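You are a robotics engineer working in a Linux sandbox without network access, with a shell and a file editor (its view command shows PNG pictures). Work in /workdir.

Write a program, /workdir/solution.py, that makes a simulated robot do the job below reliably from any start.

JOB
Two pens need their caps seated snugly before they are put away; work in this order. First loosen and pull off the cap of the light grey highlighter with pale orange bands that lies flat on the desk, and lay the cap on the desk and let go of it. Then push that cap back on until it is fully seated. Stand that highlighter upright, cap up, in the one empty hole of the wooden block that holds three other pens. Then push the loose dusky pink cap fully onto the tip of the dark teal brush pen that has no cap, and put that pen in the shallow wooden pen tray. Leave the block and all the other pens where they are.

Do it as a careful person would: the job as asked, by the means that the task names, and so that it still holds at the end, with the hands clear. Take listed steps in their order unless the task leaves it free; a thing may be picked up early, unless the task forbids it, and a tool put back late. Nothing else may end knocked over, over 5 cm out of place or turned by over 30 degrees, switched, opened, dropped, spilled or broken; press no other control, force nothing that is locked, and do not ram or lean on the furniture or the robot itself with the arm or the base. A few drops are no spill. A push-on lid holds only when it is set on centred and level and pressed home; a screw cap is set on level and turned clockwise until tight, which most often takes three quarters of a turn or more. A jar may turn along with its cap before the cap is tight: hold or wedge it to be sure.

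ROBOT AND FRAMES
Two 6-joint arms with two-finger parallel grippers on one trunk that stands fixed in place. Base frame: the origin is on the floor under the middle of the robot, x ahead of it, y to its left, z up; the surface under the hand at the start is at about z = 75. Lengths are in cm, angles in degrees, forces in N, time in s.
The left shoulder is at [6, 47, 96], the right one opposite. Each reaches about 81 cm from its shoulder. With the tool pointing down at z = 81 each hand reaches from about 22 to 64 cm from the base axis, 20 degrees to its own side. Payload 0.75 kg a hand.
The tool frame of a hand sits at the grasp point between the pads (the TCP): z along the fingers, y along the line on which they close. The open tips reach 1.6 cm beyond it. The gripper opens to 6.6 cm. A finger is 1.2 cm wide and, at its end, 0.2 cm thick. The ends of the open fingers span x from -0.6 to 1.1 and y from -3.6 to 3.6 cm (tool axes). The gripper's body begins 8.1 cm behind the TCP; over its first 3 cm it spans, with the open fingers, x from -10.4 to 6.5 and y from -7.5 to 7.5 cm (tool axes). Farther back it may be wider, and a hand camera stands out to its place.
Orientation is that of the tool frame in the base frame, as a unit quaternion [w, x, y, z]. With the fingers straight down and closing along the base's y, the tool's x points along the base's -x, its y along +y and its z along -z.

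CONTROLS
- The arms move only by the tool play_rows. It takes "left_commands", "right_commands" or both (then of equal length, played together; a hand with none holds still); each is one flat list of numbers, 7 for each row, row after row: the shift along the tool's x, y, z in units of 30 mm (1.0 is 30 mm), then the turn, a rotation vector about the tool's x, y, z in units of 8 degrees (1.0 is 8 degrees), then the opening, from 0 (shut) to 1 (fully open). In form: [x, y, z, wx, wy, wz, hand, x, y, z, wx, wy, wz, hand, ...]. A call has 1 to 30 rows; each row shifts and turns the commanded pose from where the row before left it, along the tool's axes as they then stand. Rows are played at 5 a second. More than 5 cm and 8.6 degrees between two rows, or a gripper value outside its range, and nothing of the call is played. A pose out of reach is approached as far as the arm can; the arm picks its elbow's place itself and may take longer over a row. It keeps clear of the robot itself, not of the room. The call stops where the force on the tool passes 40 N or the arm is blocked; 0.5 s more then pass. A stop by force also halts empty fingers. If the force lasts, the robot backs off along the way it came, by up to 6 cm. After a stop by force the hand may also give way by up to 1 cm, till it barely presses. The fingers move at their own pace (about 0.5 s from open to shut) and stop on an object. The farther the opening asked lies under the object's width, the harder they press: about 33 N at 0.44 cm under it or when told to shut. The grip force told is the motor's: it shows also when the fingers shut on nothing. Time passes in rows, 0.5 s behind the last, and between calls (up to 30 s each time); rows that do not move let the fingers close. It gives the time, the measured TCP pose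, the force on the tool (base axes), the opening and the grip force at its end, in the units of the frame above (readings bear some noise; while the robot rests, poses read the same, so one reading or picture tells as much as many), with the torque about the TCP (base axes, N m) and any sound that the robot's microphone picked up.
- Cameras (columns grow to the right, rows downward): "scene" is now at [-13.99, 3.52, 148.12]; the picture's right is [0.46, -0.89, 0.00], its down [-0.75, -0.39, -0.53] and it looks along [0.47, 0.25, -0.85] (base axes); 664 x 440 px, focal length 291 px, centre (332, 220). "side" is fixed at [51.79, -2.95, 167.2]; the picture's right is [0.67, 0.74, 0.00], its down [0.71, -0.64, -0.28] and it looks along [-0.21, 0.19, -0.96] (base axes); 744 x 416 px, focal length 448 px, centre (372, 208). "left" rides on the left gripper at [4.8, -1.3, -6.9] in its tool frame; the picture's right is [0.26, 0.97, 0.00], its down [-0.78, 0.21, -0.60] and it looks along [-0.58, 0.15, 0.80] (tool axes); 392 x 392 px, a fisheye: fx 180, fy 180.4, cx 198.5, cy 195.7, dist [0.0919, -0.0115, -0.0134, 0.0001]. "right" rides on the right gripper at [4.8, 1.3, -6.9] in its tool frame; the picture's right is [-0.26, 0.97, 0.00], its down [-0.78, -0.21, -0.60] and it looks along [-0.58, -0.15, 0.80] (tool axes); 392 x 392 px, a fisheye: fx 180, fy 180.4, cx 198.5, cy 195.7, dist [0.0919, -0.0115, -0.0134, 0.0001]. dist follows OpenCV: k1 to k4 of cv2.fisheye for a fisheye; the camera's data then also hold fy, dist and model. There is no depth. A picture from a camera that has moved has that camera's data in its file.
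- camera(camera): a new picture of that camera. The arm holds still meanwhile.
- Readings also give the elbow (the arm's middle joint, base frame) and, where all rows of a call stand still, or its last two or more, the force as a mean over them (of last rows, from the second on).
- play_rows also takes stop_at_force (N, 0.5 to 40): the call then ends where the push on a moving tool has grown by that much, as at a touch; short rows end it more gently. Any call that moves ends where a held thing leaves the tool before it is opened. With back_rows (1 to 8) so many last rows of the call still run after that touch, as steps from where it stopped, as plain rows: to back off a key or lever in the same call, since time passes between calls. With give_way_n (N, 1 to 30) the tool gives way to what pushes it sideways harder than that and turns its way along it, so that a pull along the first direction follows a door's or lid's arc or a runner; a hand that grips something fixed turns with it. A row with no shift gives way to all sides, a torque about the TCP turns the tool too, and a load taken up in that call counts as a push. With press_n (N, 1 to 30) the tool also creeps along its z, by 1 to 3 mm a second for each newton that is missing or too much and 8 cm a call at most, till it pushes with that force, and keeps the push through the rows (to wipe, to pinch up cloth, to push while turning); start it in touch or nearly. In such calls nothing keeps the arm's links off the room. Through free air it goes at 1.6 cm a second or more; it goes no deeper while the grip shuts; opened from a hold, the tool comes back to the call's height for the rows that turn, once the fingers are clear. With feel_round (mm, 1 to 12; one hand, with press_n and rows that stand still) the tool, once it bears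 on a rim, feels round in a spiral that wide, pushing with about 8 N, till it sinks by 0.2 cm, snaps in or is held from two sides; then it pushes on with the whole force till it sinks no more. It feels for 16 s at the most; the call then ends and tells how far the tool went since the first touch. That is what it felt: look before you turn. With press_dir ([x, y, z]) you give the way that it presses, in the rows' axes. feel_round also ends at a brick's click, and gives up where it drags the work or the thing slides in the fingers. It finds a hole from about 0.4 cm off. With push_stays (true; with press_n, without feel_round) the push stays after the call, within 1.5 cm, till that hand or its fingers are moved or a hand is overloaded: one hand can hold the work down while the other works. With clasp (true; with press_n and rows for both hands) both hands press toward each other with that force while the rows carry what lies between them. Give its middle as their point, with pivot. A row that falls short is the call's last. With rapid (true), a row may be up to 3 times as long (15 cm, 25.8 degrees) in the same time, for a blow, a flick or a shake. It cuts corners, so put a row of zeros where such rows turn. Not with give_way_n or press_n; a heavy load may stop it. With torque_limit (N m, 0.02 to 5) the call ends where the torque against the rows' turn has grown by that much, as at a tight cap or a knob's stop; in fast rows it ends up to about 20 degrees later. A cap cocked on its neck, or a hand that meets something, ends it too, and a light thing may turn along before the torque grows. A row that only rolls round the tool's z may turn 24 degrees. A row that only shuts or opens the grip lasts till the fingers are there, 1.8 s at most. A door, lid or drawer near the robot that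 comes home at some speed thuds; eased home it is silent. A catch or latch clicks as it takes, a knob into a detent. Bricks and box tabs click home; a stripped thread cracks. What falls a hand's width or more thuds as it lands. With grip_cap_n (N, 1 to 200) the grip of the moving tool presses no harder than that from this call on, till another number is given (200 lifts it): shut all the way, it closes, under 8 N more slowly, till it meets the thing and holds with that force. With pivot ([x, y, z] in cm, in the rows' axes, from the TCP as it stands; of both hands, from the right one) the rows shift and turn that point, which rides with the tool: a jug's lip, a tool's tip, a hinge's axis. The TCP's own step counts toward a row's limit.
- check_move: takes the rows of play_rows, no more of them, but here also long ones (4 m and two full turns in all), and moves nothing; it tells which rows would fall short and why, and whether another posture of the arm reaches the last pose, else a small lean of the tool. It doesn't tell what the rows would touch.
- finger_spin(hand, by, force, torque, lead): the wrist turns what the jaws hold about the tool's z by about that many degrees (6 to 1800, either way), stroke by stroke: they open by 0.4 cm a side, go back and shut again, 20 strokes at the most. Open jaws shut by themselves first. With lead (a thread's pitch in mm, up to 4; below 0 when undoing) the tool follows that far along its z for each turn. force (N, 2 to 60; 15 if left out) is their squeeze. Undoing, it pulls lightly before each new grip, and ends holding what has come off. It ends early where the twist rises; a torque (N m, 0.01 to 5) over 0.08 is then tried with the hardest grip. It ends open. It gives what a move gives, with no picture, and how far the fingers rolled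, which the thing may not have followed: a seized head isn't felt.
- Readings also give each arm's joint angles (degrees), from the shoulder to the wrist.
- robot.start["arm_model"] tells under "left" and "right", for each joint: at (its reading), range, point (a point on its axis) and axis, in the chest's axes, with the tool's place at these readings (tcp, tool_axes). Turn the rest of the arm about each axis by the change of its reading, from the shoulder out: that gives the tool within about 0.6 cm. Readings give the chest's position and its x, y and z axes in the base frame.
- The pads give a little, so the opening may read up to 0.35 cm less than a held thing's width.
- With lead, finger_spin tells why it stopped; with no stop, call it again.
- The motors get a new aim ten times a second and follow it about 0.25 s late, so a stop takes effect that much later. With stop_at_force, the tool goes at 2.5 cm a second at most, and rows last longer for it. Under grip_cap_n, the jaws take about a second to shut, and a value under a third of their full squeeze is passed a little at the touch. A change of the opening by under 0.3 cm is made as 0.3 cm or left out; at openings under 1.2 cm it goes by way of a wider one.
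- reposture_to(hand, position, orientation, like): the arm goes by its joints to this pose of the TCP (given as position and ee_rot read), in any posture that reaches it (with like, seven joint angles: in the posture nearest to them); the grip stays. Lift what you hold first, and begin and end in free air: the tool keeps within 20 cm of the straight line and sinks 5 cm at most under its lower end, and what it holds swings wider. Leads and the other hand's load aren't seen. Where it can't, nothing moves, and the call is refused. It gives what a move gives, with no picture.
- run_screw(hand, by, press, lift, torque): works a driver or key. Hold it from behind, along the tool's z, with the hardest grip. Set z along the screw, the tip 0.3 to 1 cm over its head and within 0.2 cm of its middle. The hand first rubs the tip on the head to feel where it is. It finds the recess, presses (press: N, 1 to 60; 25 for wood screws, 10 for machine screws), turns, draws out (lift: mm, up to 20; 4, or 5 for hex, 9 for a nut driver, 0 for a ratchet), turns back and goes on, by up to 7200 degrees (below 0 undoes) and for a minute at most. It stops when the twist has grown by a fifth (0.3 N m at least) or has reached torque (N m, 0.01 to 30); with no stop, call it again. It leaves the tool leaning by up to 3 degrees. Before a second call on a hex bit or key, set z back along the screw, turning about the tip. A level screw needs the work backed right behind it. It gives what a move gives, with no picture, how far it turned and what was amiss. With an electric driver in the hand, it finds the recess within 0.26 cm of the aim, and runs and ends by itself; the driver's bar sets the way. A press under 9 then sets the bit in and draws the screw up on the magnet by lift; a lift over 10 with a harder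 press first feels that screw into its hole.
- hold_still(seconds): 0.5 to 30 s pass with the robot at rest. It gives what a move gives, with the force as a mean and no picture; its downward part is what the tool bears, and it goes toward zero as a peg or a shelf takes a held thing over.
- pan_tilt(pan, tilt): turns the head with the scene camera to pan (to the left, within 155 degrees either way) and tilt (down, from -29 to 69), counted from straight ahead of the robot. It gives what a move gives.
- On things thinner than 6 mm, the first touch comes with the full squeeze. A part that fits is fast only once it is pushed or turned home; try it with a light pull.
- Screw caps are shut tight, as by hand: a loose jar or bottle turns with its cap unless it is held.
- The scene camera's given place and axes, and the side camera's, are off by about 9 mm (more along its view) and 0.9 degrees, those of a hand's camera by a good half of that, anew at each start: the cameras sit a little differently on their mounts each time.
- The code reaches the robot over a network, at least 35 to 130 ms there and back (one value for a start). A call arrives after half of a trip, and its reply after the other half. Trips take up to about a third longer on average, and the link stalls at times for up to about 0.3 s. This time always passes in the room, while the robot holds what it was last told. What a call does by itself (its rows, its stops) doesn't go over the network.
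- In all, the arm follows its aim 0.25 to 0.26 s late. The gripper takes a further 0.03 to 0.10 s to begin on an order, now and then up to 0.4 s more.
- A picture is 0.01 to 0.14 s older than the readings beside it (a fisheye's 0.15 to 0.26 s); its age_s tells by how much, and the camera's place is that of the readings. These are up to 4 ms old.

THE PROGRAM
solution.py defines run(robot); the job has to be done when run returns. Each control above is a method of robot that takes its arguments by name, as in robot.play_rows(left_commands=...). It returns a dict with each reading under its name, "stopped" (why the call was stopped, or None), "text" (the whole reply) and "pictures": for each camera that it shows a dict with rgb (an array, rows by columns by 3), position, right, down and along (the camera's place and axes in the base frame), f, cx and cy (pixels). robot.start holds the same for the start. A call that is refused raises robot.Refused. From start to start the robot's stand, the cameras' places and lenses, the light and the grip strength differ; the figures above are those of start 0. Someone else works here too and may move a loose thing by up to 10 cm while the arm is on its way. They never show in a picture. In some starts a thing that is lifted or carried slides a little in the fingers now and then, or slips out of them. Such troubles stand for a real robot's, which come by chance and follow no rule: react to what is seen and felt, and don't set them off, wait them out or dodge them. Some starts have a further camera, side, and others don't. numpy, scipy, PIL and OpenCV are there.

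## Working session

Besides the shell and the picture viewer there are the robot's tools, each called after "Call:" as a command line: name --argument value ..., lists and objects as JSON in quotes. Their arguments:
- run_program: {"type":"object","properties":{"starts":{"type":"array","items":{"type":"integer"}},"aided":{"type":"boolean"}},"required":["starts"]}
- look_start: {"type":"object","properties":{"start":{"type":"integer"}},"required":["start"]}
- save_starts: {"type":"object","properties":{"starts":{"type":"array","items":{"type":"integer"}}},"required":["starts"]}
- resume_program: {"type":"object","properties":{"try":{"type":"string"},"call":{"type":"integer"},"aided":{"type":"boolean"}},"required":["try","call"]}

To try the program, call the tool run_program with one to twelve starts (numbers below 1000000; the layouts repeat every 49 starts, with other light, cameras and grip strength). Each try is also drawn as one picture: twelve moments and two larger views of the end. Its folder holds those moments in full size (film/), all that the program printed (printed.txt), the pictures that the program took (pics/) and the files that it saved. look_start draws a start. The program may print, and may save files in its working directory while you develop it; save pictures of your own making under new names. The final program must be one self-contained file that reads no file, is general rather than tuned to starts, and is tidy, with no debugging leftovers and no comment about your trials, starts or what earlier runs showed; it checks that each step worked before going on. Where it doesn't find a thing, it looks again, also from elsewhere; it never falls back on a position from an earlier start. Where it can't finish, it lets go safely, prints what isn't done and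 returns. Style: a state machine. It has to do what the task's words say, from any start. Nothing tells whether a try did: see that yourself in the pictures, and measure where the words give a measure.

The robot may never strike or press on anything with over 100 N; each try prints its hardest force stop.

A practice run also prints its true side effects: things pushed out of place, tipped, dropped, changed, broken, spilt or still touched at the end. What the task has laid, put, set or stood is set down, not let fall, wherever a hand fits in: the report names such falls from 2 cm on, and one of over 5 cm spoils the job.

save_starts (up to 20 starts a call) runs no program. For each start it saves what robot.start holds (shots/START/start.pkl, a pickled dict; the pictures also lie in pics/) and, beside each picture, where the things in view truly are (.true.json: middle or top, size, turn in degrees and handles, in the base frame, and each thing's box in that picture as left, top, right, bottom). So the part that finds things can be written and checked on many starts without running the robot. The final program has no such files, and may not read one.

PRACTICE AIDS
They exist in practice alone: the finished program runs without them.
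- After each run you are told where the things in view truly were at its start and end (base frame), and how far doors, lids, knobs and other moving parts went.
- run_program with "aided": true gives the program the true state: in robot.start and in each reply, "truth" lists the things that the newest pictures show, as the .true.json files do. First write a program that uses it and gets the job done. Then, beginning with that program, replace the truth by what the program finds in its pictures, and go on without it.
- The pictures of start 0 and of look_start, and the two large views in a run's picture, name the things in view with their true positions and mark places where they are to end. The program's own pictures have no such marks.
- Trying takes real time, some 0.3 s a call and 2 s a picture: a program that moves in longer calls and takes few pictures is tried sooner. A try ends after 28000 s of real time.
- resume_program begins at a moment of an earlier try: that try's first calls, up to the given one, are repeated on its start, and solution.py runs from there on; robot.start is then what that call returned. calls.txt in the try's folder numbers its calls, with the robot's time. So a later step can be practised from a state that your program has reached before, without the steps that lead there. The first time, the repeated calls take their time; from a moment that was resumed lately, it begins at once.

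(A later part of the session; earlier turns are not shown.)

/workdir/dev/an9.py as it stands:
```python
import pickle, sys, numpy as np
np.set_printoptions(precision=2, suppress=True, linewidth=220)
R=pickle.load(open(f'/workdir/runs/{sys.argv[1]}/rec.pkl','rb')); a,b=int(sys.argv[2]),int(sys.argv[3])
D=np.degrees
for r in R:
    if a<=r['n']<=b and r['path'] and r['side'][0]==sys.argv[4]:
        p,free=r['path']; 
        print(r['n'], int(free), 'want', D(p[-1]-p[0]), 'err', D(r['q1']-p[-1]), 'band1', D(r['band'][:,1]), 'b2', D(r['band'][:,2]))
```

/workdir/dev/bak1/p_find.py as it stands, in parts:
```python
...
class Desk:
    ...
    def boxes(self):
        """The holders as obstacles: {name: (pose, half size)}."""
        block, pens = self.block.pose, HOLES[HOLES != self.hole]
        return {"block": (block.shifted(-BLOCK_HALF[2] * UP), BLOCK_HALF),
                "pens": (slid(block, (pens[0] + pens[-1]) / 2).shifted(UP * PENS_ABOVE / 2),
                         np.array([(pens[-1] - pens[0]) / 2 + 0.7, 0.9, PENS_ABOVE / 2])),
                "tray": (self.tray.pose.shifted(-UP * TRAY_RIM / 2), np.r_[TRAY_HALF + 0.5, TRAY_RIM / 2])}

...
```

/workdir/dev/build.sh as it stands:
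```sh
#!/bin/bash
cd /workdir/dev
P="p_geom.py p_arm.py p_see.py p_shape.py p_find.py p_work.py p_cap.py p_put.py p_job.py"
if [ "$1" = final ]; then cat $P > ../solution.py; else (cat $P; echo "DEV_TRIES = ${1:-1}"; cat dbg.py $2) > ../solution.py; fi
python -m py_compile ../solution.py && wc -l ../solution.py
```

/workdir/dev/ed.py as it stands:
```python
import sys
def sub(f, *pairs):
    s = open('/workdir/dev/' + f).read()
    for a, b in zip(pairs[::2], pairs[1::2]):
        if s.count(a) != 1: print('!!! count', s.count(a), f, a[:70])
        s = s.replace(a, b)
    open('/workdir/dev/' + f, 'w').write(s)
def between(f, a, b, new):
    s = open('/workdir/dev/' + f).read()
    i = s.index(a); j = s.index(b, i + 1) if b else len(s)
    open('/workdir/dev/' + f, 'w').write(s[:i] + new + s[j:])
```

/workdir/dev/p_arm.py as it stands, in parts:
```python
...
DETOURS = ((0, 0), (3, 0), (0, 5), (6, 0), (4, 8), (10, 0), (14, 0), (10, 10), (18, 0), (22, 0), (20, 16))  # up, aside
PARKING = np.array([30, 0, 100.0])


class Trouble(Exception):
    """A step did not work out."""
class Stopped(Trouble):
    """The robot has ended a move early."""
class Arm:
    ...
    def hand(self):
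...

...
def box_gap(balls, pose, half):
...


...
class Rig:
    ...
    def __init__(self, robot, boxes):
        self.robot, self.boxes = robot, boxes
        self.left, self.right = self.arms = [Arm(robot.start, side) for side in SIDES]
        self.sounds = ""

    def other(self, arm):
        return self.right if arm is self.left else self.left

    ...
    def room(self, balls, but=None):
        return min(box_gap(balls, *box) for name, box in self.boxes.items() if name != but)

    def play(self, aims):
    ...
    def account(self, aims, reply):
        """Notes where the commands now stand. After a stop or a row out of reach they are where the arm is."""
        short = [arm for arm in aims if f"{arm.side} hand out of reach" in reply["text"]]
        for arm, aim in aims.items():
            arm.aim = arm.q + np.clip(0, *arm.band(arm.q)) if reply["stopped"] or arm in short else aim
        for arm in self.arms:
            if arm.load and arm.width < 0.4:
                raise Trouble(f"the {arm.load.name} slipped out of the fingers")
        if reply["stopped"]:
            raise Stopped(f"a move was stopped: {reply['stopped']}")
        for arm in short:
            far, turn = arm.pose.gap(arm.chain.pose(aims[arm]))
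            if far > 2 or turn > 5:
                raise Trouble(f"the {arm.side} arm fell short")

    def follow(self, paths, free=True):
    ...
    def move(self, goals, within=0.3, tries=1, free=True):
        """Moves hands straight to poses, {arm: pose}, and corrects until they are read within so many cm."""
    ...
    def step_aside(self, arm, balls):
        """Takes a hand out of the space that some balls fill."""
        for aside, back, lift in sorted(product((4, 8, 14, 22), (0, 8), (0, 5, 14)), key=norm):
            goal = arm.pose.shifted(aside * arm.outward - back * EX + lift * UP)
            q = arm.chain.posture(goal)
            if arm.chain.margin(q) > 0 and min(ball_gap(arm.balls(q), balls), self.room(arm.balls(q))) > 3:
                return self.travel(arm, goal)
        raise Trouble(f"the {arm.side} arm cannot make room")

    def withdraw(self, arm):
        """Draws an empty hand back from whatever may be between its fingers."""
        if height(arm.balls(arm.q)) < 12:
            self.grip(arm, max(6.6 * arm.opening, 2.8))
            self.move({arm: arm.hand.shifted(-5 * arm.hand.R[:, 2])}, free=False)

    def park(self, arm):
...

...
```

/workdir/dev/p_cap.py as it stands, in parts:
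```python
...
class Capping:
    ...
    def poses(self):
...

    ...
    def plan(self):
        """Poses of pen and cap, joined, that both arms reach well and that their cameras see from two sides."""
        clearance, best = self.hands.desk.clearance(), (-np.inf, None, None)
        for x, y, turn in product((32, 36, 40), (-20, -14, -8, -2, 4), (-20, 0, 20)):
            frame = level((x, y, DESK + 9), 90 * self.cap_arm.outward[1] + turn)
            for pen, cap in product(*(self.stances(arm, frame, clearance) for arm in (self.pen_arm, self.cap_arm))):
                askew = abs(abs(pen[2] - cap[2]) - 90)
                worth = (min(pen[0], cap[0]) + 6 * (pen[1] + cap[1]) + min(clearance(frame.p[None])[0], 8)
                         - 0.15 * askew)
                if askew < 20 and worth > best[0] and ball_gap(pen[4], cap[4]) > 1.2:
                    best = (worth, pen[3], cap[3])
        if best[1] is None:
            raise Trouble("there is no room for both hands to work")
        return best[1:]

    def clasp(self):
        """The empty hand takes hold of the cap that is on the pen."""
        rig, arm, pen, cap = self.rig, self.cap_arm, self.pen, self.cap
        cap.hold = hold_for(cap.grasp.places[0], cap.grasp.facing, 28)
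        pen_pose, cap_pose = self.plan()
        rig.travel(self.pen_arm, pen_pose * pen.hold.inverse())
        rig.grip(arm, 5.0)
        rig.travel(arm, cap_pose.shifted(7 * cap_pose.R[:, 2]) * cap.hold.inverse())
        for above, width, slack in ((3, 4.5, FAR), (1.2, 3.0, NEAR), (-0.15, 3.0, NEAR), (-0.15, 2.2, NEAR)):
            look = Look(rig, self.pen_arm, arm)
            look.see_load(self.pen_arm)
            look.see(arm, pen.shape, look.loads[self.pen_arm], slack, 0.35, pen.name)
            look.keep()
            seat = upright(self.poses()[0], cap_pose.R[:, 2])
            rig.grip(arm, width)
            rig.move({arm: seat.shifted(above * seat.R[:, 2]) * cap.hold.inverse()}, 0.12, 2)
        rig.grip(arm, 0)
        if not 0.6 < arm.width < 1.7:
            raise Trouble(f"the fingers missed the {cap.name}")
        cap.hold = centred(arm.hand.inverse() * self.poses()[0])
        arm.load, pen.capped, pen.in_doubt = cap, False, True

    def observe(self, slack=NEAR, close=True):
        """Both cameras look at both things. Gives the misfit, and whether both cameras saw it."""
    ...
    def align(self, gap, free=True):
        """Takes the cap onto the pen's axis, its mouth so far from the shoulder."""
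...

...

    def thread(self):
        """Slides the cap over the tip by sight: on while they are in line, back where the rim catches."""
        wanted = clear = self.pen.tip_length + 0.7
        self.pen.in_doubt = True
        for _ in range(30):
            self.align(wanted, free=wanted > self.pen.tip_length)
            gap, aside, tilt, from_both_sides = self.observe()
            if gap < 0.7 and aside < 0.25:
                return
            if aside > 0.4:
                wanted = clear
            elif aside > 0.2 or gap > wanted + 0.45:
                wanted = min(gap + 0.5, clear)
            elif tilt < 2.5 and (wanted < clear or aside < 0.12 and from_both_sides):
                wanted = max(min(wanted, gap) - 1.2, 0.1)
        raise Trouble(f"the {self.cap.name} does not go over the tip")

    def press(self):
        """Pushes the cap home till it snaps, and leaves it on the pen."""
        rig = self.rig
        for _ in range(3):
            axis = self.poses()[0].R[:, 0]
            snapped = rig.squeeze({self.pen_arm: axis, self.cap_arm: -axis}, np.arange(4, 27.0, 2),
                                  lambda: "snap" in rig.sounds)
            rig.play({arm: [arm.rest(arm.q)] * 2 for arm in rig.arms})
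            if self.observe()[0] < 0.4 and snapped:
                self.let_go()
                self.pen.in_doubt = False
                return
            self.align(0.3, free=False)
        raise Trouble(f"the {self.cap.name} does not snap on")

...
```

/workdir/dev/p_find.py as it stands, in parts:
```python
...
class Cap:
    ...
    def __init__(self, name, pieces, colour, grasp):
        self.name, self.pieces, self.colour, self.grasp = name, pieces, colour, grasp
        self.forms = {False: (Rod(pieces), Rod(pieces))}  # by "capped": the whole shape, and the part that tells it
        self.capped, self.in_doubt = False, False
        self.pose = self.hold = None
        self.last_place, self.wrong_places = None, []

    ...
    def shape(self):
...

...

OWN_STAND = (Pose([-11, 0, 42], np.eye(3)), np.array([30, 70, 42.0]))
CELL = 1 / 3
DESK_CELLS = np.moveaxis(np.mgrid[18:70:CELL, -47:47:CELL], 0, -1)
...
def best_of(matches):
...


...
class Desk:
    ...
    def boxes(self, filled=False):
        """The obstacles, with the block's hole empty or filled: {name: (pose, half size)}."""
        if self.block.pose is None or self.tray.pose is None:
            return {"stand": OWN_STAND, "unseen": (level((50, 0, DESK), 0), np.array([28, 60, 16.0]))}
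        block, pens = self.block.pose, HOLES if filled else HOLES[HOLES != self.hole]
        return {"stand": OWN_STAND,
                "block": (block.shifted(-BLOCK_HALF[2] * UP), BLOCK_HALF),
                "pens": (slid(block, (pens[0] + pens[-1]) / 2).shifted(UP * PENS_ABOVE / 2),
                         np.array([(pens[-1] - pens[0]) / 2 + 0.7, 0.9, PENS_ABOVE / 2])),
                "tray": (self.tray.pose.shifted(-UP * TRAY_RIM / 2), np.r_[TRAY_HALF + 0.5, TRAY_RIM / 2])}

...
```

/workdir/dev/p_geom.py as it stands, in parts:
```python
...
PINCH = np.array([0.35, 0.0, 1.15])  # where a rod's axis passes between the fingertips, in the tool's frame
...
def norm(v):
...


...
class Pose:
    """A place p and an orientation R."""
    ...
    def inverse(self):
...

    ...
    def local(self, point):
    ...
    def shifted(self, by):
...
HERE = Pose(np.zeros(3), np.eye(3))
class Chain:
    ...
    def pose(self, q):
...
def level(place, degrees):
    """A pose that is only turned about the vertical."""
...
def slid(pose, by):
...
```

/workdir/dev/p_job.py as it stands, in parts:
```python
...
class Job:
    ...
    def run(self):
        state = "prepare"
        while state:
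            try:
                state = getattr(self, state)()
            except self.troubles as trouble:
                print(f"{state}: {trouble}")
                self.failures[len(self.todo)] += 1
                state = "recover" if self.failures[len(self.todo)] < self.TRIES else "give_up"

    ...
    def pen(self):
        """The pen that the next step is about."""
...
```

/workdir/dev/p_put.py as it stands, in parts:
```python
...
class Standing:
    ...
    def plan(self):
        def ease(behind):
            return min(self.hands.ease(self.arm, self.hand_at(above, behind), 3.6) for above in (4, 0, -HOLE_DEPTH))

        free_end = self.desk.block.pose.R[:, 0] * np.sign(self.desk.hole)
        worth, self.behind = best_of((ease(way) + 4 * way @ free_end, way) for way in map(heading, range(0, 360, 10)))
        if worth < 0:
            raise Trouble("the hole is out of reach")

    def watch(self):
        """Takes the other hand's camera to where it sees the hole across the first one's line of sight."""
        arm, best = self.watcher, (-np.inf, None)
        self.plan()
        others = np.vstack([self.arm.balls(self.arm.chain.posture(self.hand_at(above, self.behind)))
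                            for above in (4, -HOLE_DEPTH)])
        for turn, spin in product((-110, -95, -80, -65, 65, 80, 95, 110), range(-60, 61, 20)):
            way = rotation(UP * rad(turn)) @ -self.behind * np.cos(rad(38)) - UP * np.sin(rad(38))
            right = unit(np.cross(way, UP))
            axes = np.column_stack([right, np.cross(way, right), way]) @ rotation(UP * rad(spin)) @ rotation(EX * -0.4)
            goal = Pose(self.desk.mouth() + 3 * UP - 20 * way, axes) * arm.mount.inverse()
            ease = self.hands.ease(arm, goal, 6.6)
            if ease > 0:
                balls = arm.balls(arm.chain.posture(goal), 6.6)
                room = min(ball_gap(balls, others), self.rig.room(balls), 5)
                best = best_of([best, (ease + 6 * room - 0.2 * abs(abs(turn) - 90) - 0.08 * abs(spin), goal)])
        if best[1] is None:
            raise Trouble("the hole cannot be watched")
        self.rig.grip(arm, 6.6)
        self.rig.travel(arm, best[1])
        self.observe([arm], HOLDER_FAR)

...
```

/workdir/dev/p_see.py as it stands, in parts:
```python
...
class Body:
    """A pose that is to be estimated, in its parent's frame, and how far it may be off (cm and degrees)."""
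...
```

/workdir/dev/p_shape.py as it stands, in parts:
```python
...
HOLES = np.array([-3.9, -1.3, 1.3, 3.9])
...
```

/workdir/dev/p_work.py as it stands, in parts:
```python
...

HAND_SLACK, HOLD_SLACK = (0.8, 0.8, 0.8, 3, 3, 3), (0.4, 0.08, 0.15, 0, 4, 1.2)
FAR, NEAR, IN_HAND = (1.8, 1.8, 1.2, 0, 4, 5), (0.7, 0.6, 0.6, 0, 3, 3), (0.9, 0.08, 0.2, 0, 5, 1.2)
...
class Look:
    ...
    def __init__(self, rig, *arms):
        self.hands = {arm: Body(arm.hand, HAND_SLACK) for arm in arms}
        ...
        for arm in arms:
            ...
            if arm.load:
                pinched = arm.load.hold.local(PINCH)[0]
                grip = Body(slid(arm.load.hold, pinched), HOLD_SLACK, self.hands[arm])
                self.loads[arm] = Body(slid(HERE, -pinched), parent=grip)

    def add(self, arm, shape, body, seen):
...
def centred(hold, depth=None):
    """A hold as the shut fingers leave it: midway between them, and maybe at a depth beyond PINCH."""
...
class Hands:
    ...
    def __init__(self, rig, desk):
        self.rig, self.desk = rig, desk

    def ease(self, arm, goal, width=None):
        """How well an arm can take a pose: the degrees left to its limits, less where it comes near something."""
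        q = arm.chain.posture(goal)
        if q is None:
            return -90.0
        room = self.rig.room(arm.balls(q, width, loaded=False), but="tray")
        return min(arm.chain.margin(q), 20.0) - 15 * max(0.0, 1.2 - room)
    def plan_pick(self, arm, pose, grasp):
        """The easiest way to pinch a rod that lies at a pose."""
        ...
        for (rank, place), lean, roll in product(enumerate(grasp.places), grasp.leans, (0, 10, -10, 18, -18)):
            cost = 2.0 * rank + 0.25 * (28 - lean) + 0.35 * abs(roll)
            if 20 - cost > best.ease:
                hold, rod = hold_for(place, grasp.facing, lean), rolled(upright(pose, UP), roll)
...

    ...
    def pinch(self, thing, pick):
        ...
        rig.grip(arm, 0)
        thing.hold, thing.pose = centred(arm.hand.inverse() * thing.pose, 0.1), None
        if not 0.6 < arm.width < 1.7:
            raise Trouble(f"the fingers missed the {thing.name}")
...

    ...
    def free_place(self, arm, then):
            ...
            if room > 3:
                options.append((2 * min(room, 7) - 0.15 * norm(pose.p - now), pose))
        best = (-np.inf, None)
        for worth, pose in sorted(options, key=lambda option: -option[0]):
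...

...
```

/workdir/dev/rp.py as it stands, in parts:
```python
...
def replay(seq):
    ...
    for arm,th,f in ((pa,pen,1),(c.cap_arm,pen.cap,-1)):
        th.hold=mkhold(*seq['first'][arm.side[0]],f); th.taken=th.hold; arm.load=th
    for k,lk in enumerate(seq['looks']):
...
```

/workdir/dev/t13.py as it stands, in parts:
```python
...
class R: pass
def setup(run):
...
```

```bash
cd /workdir/dev; export OMP_NUM_THREADS=1 OPENBLAS_NUM_THREADS=1; ANCH=3 python t15.py v | grep -v " cap "; for e in "ANCH=3 DEEP=0.07" "ANCH=3 DEEP=0.3"; do echo "$e"; env $e python t15.py; done; for d in ../runs/02[23]*; do echo $d $(awk '/pinch highlighter.s cap/{p=1} p&&/ l w .*hold/{print $(NF-8),$(NF-7),$(NF-6),$NF; exit}' $d/log.txt); done
```

```text
2_start10 rec -4* -2 -2 -2 -2
start1037 rec -1* 1 1 2 1 0
2_start12 rec -2* -1 -1 -2 -2
2_start13 rec -4* -2 -2 -1 -1 -1
_start777 rec -0* -3 -3 -3 -3 -4
22_start8 rec 1* 1 1 2 1 0
3_start14 rec -2* -2 -2 -2 -3 -3
3_start15 rec -3* -4 -2 -2 -3 -2 -2
3_start17 rec -2* -3 -4 -3 -3 -3 -5 -4 -3 -2 2 7 7 6 8
3_start19 rec -3* 0 -0 -2 -1
3_start21 rec -2* 0 -0 -2 -1 -3 -1 -5 -2 -1 -4 -3 -3 -3 -2 -1
3_start22 rec -2* -1 -1 -0 -2 -2
3_start23 rec -1* 0 -0 -1 -1 -1
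3_start24 rec -5* -3 -5 -4 -4 -4 -5 -3 -5 -3 -2 -2 -0 -1 2
recap gap,tilt,z mean [ 0.16 -1.38 -0.04] rms [0.18 2.54 0.1 ] max [0.39 7.97 0.26] fails 0
cap_brush gap,tilt,z mean [-0.04 -0.39  0.01] rms [0.16 1.14 0.07] max [0.47 5.44 0.17] fails 2
ANCH=3 DEEP=0.07
recap gap,tilt,z mean [ 0.17 -1.17 -0.04] rms [0.2  2.47 0.1 ] max [0.49 8.45 0.37] fails 0
cap_brush gap,tilt,z mean [-0.05 -0.37  0.01] rms [0.17 1.33 0.07] max [0.52 5.24 0.18] fails 1
ANCH=3 DEEP=0.3
recap gap,tilt,z mean [ 0.13 -1.5  -0.04] rms [0.25 2.54 0.09] max [1.55 6.44 0.29] fails 0
cap_brush gap,tilt,z mean [-0.03 -0.41  0.01] rms [0.14 1.05 0.06] max [0.49 5.69 0.17] fails 1
../runs/022_start10 28.1 yaw 0.1 t91
../runs/022_start1037 29.1 yaw 0.1 t90
../runs/022_start12 27.8 yaw 0.3 t90
../runs/022_start13 27.1 yaw 0.1 t90
../runs/022_start777 27.5 yaw 0.3 t90
../runs/022_start8 27.9 yaw 0.1 t90
../runs/023_start14 27.5 yaw 0.3 t89
../runs/023_start15 27.1 yaw 0.3 t91
../runs/023_start17 26.6 yaw 0.3 t91
../runs/023_start19 27.2 yaw -0.4 t91
../runs/023_start21 28.3 yaw -0.1 t90
../runs/023_start22 28.4 yaw 0.2 t92
../runs/023_start23 28.0 yaw 0.2 t90
../runs/023_start24 26.7 yaw -0.3 t91
```

```bash
cd /workdir/dev; awk '/^== recap/{n++} n==1' ../runs/023_start21/log.txt | awk '/^== stand/{exit} {print}' | grep -E "move|MISFIT" | sed -n '10,42p' | cut -c1-110 | paste - - ; python an9.py 023_start21 108 150 l | cut -c1-150
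```

```text
  MISFIT [3.12 0.08 0.37 1.  ] true gap 3.19	   move 111 l err [0.03 0.01 0.2 ] 0.3deg at [ 36.56 -10.06  84.48]
  MISFIT [2.   0.2  1.15 1.  ] true gap 1.88	   move 116 l err [ 0.61  0.53 -0.16] 1.1deg at [ 37.   -10.81  84.17]
  MISFIT [1.96 0.22 2.77 1.  ] true gap 1.8	   move 121 l err [-0.14 -0.06  0.06] 0.2deg at [ 36.76 -10.31  84.12]
  MISFIT [1.77 0.26 0.76 1.  ] true gap 1.61	   move 126 l err [ 0.06  0.06 -0.16] 0.3deg at [36.67 -9.78 84.12]
  MISFIT [2.36 0.16 0.8  1.  ] true gap 2.2	   move 131 l err [ 0.61  0.41 -0.11] 0.7deg at [ 37.15 -10.63  84.14]
  MISFIT [1.94 0.26 4.47 1.  ] true gap 1.72	   move 136 l err [-0.01  0.02 -0.05] 0.2deg at [ 37.01 -10.11  84.48]
  MISFIT [2.09 0.3  2.81 1.  ] true gap 1.83	   move 139 l err [ 0.02 -0.05 -0.04] 0.2deg at [36.91 -9.64 84.61]
  MISFIT [2.5  0.04 0.31 1.  ] true gap 2.32	   move 144 l err [0.56 0.31 0.03] 0.7deg at [ 37.33 -10.55  84.55]
  MISFIT [1.97 0.28 4.59 1.  ] true gap 1.76	   move 147 l err [ 0.08 -0.01  0.02] 0.1deg at [ 37.33 -10.09  85.02]
  MISFIT [2.19 0.26 0.82 1.  ] true gap 2.01	   move 151 l err [0.04 0.04 0.01] 0.2deg at [37.2  -9.56 85.13]
  MISFIT [2.7  0.01 2.79 1.  ] true gap 2.5	   move 156 l err [0.05 0.02 0.08] 0.4deg at [37.39 -9.56 85.23]
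  MISFIT [2.63 0.17 0.3  1.  ] true gap 2.53	   move 160 l err [ 0.01  0.   -0.01] 0.2deg at [ 37.13 -10.77  84.93]
  MISFIT [1.34 0.05 2.28 1.  ] true gap 1.37	   move 163 l err [ 0.05 -0.02 -0.03] 0.0deg at [ 36.83 -11.96  84.69]
  MISFIT [0.27 0.11 0.82 1.  ] true gap 0.14	  MISFIT [0.09 0.04 0.98 1.  ] true gap 0.05
   move 176 l err [ 0.04  0.02 -0.05] 0.3deg at [31.83 -9.51 88.02]	
109 0 want [ 0.78  1.79 -3.53  3.73  0.17 -3.4 ] err [-0.11 -0.33  0.42  0.26 -0.11 -0.31] band1 [-2.05  0.04] b2 [0.09 0.75]
110 0 want [ 0.11  0.33 -0.42 -0.26  0.11  0.31] err [-0.11 -0.3   0.23 -0.39 -0.3   0.38] band1 [-2.1   0.01] b2 [0.09 0.75]
111 0 want [ 0.11  0.3  -0.23  0.39  0.3  -0.39] err [-0.06 -0.24  0.22 -0.62  0.01  0.5 ] band1 [-2.11  0.01] b2 [0.09 0.75]
114 0 want [ 0.89  2.26 -4.76  6.91  0.46 -7.16] err [-0.66 -0.21  0.63 -0.35  0.06  0.28] band1 [-2.11  0.01] b2 [0.09 0.75]
115 0 want [ 0.66  0.21 -0.63  0.35 -0.06 -0.27] err [-0.64 -0.16  0.35  0.63  0.03 -0.55] band1 [-2.18 -0.03] b2 [0.09 0.75]
116 0 want [ 0.64  0.16 -0.35 -0.62 -0.03  0.55] err [-0.59 -0.07  0.26  0.68  0.18 -0.14] band1 [-2.18 -0.03] b2 [0.09 0.75]
119 1 want [-1.03 -1.25  3.43 -8.67 -2.06  7.68] err [ 0.08 -0.24  0.31 -0.12 -0.24  0.15] band1 [-2.18 -0.03] b2 [0.09 0.75]
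120 1 want [-0.08  0.24 -0.31  0.12  0.24 -0.15] err [ 0.11 -0.25  0.29  0.12 -0.05 -0.18] band1 [-1.98 -0.  ] b2 [0.09 0.56]
121 1 want [-0.11  0.26 -0.29 -0.12  0.05  0.18] err [ 0.09 -0.15  0.05  0.26 -0.21 -0.32] band1 [-1.98  0.27] b2 [-0.2   0.56]
124 0 want [ 0.12 -1.    1.2   1.14  0.33 -1.21] err [-0.12  0.23 -0.16 -0.21  0.06  0.46] band1 [-1.98  0.36] b2 [-0.23  0.56]
125 0 want [ 0.12 -0.23  0.16  0.21 -0.06 -0.46] err [-0.06  0.22 -0.2   0.55 -0.06 -0.51] band1 [-1.96  0.37] b2 [-0.23  0.56]
126 0 want [ 0.06 -0.22  0.2  -0.55  0.05  0.5 ] err [-0.09  0.11 -0.08  0.43 -0.16 -0.34] band1 [-1.96  0.37] b2 [-0.23  0.56]
129 0 want [ 0.56  1.59 -3.19  2.09 -0.15 -1.81] err [-0.49  0.17  0.08  0.67  0.01 -0.09] band1 [-1.96  0.37] b2 [-0.23  0.56]
130 0 want [ 0.49 -0.17 -0.08 -0.67 -0.    0.09] err [-0.62  0.11 -0.04  0.24  0.03 -0.18] band1 [-2.02  0.34] b2 [-0.23  0.56]
131 0 want [ 0.62 -0.11  0.04 -0.24 -0.03  0.18] err [-0.6   0.02  0.06  0.42  0.04 -0.53] band1 [-2.02  0.34] b2 [-0.23  0.56]
134 1 want [  0.23  -1.2   -0.48   9.34   0.03 -12.24] err [ 0.    0.05 -0.1  -1.05  0.05  1.05] band1 [-2.02  0.34] b2 [-0.23  0.56]
135 1 want [-0.   -0.05  0.1   1.05 -0.05 -1.05] err [-0.04 -0.06  0.26  0.38 -0.16 -0.31] band1 [-2.06  0.34] b2 [-0.17  0.56]
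136 1 want [ 0.04  0.06 -0.25 -0.38  0.16  0.31] err [ 0.03  0.05 -0.    0.06  0.09 -0.24] band1 [-2.02  0.34] b2 [-0.17  0.41]
139 1 want [-0.89 -1.51  3.6  -9.29 -1.96  9.46] err [-0.03  0.12 -0.09 -0.39 -0.04  0.46] band1 [-2.02  0.31] b2 [-0.17  0.41]
142 0 want [ 0.55  1.64 -3.15  3.02 -0.2  -3.12] err [-0.34  0.25 -0.03  0.65  0.21 -0.62] band1 [-2.03  0.34] b2 [-0.17  0.46]
143 0 want [ 0.34 -0.26  0.04 -0.65 -0.21  0.62] err [-0.45  0.09  0.06  0.51 -0.06 -0.18] band1 [-2.09  0.31] b2 [-0.17  0.46]
144 0 want [ 0.45 -0.09 -0.06 -0.51  0.06  0.18] err [-0.52  0.01  0.11 -0.62  0.21  0.69] band1 [-2.09  0.31] b2 [-0.17  0.46]
147 1 want [ -0.16  -1.41  -0.13   8.58  -0.92 -12.26] err [-0.1   0.02 -0.12  0.1  -0.13 -0.24] band1 [-2.09  0.31] b2 [-0.17  0.46]
150 1 want [-0.32 -1.16  2.25 -3.66 -0.78  3.66] err [ 0.01  0.04 -0.08  0.87  0.1  -0.89] band1 [-2.1   0.31] b2 [-0.1   0.46]
```

```bash
cd /workdir/dev; python - <<'E'
from ed import *
sub('p_find.py', '''OWN_STAND = (Pose([-11, 0, 42], np.eye(3)), np.array([30, 70, 42.0]))
''', '',
'''return {"stand": OWN_STAND, "unseen":''', '''return {"unseen":''',
'''        return {"stand": OWN_STAND,
                "block":''', '''        return {"block":''',
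'''        self.pose = self.hold = None
''', '''        self.pose = self.hold = self.first_hold = None
''')
sub('p_arm.py', '''PARKING = np.array([30, 0, 100.0])
''', '''PARKING = np.array([30, 0, 100.0])
OWN_STAND = (Pose([-11, 0, 42], np.eye(3)), np.array([30, 70, 42.0]))
''',
'''        self.sounds = ""

    def other''', '''        self.sounds = ""
        self.berth = 1.5  # cm kept from the robot's own stand

    def other''',
'''        return min(box_gap(balls, *box) for name, box in self.boxes.items() if name != but)
''', '''        gaps = [box_gap(balls, *box) for name, box in self.boxes.items() if name != but]
        return min(box_gap(balls, *OWN_STAND) - self.berth, *gaps)
''',
'''        for arm in short:
            far, turn = arm.pose.gap(arm.chain.pose(aims[arm]))
            if far > 2 or turn > 5:
                raise Trouble(f"the {arm.side} arm fell short")
''', '''        if short:
            self.berth += 0.6 * ("robot's body" in reply["text"])
            raise Stopped(f"the {short[0].side} arm fell short")
''',
'''        raise Trouble(f"the {arm.side} arm cannot make room")
''', '''        return self.park(arm)
''')
sub('p_work.py', '''                pinched = arm.load.hold.local(PINCH)[0]
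                grip = Body(slid(arm.load.hold, pinched), HOLD_SLACK, self.hands[arm])
                self.loads[arm] = Body(slid(HERE, -pinched), parent=grip)
''', '''                self.loads[arm] = self.held(arm.load, self.hands[arm])

    @staticmethod
    def held(thing, hand):
        """A held thing as a body. It may slide in the fingers, but tends to keep the angle at which it was taken."""
        grip = Body(slid(thing.first_hold, thing.first_hold.local(PINCH)[0]), HOLD_SLACK, hand)
        pinched = thing.hold.local(PINCH)[0]
        grip.pose = slid(thing.hold, pinched)
        return Body(slid(HERE, -pinched), parent=grip)
''',
'(0.4, 0.08, 0.15, 0, 4, 1.2)', '(0.4, 0.08, 0.15, 0, 3, 1.2)',
'''        thing.hold, thing.pose = centred(arm.hand.inverse() * thing.pose, 0.1), None
''', '''        thing.hold = thing.first_hold = centred(arm.hand.inverse() * thing.pose, 0.1)
        thing.pose = None
''',
'''        self.rig, self.desk = rig, desk

''', '''        self.rig, self.desk = rig, desk
        self.chance, self.failures = np.random.default_rng(0), 0

    def whim(self):
        """A little chance in the choice among good ways, so that a step that has failed is tried another way."""
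        return 3.0 * min(self.failures, 2) * self.chance.uniform()

''',
'''            cost = 2.0 * rank + 0.25 * (28 - lean) + 0.35 * abs(roll)
''', '''            cost = 2.0 * rank + 0.25 * (28 - lean) + 0.35 * abs(roll) + self.whim()
''',
'''                options.append((2 * min(room, 7) - 0.15 * norm(pose.p - now), pose))
''', '''                options.append((2 * min(room, 7) - 0.15 * norm(pose.p - now) + self.whim(), pose))
''')
sub('p_cap.py', '''        cap.hold = centred(arm.hand.inverse() * self.poses()[0])
''', '''        cap.hold = cap.first_hold = centred(arm.hand.inverse() * self.poses()[0])
''',
'''                         - 0.15 * askew)
''', '''                         - 0.15 * askew + self.hands.whim())
''')
between('p_cap.py', '    def thread(self):', '    def press(self):', '''    def thread(self):
        """Slides the cap over the tip by sight: on while they are in line, back where the rim catches."""
        wanted = clear = self.pen.tip_length + 0.7
        over_nib = self.pen.tip[-1][0] + 0.4
        self.pen.in_doubt = True
        for _ in range(30):
            self.align(wanted, free=wanted >= over_nib)
            gap, aside, tilt, from_both_sides = self.observe()
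            if gap < (0.7 if wanted > 0.1 else 1.05) and aside < 0.25:
                return
            if aside > 0.4:
                wanted = clear
            elif aside > 0.2 or gap > wanted + 0.45:
                wanted = min(gap + 0.5, clear)
            elif tilt < 2.5 and (wanted < over_nib or aside < 0.12 and from_both_sides):
                wanted = over_nib if wanted > over_nib + 0.3 else max(min(wanted, gap) - 1.2, 0.1)
        raise Trouble(f"the {self.cap.name} does not go over the tip")

''')
sub('p_put.py', '''        worth, self.behind = best_of((ease(way) + 4 * way @ free_end, way) for way in map(heading, range(0, 360, 10)))
''', '''        worth, self.behind = best_of((ease(way) + 4 * way @ free_end, way) for way in map(heading, range(0, 360, 10)))
''',
'''                best = best_of([best, (ease + 6 * room - 0.2 * abs(abs(turn) - 90) - 0.08 * abs(spin), goal)])
''', '''                cost = 0.2 * abs(abs(turn) - 90) + 0.08 * abs(spin) + self.hands.whim()
                best = best_of([best, (ease + 6 * room - cost, goal)])
''')
sub('p_job.py', '''        while state:
            try:
''', '''        while state:
            self.hands.failures = self.failures[len(self.todo)]
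            try:
''')
E
grep -h "SHORT" ../runs/02[23]*/log.txt | wc -l; grep -n "Stopped" p_*.py
```

```text
16
p_arm.py:21:class Stopped(Trouble):
p_arm.py:179:            raise Stopped(f"a move was stopped: {reply['stopped']}")
p_arm.py:182:            raise Stopped(f"the {short[0].side} arm fell short")
p_arm.py:277:        with suppress(Stopped):
```

```bash
cd /workdir/dev; python - <<'E'
from ed import *
sub('p_arm.py', '''            self.move({arm: arm.hand.shifted(-5 * arm.hand.R[:, 2])}, free=False)
''', '''            with suppress(Stopped):
                self.move({arm: arm.hand.shifted(-5 * arm.hand.R[:, 2])}, free=False)
''')
E
sed -i 's/th.taken=th.hold/th.first_hold=th.hold/' rp.py; export OMP_NUM_THREADS=1 OPENBLAS_NUM_THREADS=1; python rp.py | tail -16 | grep -v " cap "; cat > t16.py <<'E'
from t13 import *
for run,sh in (('022_start12',0),('022_start8',-5),('022_start10',-10)):
    job,v=setup(run); desk=job.desk; h=job.hands
    desk.block.pose=level((52,8+sh,80.8),90); desk.hole=HOLES[0]; job.rig.boxes=desk.boxes(True)
    for th,arm,c,hd in ((desk.marker,job.right,(54.2,-3+sh),0),(desk.brush,job.left,(54,23+sh),180),(desk.brush.cap,job.right,(35.6,7+sh),180)):
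        row=[]
        job.rig.boxes=desk.boxes(th is not desk.marker)
        for dx in (-1.5,0,1.5):
          for dy in (-1.5,1.5):
            pose=slid(level((c[0]+dx,c[1]+dy,75.55),hd),-th.shape.centre[0]); p=h.plan_pick(arm,pose,th.grasp)
            row.append('none' if not p.hold else f"{p.ease:.0f}:{p.hold.local(PINCH)[0]:.1f}/{np.degrees(np.arcsin(abs(p.hold.R[2,0]))):.0f}/{p.roll}")
        print(sh,th.name,*row)
E
python t16.py
```

```text
cap_brush gap,tilt,z mean [-0.04 -0.39  0.01] rms [0.16 1.14 0.07] max [0.47 5.44 0.17] fails 2
0 highlighter 18:-3.5/28/0 8:-4.2/28/18 18:-3.5/28/0 6:-3.5/28/18 16:-3.5/28/0 4:-3.5/28/18
0 brush pen 16:-2.2/20/0 17:-2.2/20/0 14:-2.2/10/0 16:-2.2/20/0 14:-2.2/10/0 15:-2.2/10/0
0 pink cap 7:2.8/10/-10 3:2.8/10/-18 12:2.8/10/0 10:2.8/10/-10 18:2.8/28/0 15:2.8/28/-10
-5 highlighter 20:-3.5/28/0 9:-3.5/20/18 19:-3.5/28/0 10:-3.5/20/18 19:-3.5/28/0 10:-3.5/20/18
-5 brush pen 14:-2.2/10/0 15:-2.2/10/0 13:-2.2/10/0 14:-2.2/10/0 10:-2.2/10/10 13:-2.2/10/0
-5 pink cap 13:2.8/10/0 10:2.8/10/-10 16:2.8/20/0 14:2.8/10/0 20:2.8/28/0 19:2.8/28/0
-10 highlighter 20:-3.5/28/0 8:-3.5/10/18 20:-3.5/28/0 8:-3.5/10/18 20:-3.5/28/0 9:-3.5/20/18
-10 brush pen 10:-2.2/10/10 13:-2.2/10/0 7:-2.2/10/18 10:-2.2/10/10 4:-1.6/10/18 8:-2.2/10/10
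-10 pink cap 13:2.8/10/0 13:2.8/10/0 16:2.8/20/0 16:2.8/20/0 20:2.8/28/0 20:2.8/28/0
```

```bash
cd /workdir/dev; export OMP_NUM_THREADS=1 OPENBLAS_NUM_THREADS=1; python t13.py | awk '/^0/{print;next} /brush pen +(7|18) /||/highlighter +(18|28) 27/' | cut -c1-80; ./build.sh 4
```

```text
022_start12 [50.46  6.65 80.8 ]
  brush pen    7 8 [40. -8. 84.] -110 22 2.8 30 | 21 2.2 -45 | 0.7
  brush pen    7 17 [40. -8. 84.] -110 22 2.8 30 | 22 2.4 -45 | 0.8
  brush pen    7 27 [36. -8. 84.] -110 22 3.0 30 | 22 2.0 -45 | 0.8
  brush pen    18 8 [40. -8. 84.] -90 22 2.1 60 | 21 3.0 -30 | 0.8
  brush pen    18 17 [40. -8. 84.] -90 22 2.1 60 | 22 3.0 -30 | 0.8
  brush pen    18 27 [40. -8. 84.] -90 22 2.1 60 | 22 3.0 -30 | 0.9
  highlighter  18 27 [ 36. -14.  84.] 90 22 3.0 30 | 13 3.0 -45 | 1.0
  highlighter  28 27 [ 36. -14.  84.] 90 22 3.0 30 | 13 3.0 -45 | 1.0
022_start8 [50.26  2.71 80.8 ]
  brush pen    7 8 [36. -8. 84.] -110 22 2.2 60 | 22 2.7 -15 | 0.8
  brush pen    7 17 [36. -8. 84.] -110 22 2.2 60 | 22 3.0 -15 | 0.8
  brush pen    7 27 [36. -8. 84.] -110 22 3.0 30 | 22 2.1 -45 | 0.8
  brush pen    18 8 [36. -8. 84.] -90 16 2.9 45 | 22 3.0 -30 | 0.8
  brush pen    18 17 [40. -8. 84.] -90 22 1.9 60 | 22 3.0 -30 | 0.9
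  brush pen    18 27 [ 36. -14.  84.] -110 21 3.0 30 | 22 2.1 -45 | 0.9
  highlighter  18 27 [ 36. -14.  84.] 90 22 3.0 30 | 13 2.9 -45 | 0.9
  highlighter  28 27 [ 36. -14.  84.] 90 22 2.8 30 | 13 2.9 -45 | 1.0
022_start10 [52.71 -3.62 80.8 ]
  brush pen    7 8 [40. -8. 84.] -110 22 2.8 30 | 21 2.3 -45 | 0.7
  brush pen    7 17 [ 36. -14.  84.] -110 15 2.2 60 | 22 2.8 -30 | 0.8
  brush pen    7 27 [40. -8. 84.] -110 22 2.8 30 | 22 2.2 -45 | 0.8
  brush pen    18 8 [ 40. -14.  84.] -110 17 2.9 30 | 22 2.4 -45 | 0.9
  brush pen    18 17 [ 40. -14.  84.] -110 17 2.9 30 | 22 2.7 -45 | 0.9
  brush pen    18 27 [ 40. -14.  84.] -110 17 2.9 30 | 22 3.0 -45 | 0.9
  highlighter  18 27 [ 36. -14.  84.] 90 22 2.2 45 | 13 3.0 -45 | 1.0
  highlighter  28 27 [ 36. -14.  84.] 90 22 2.2 30 | 13 3.0 -45 | 1.0
1961 ../solution.py
```

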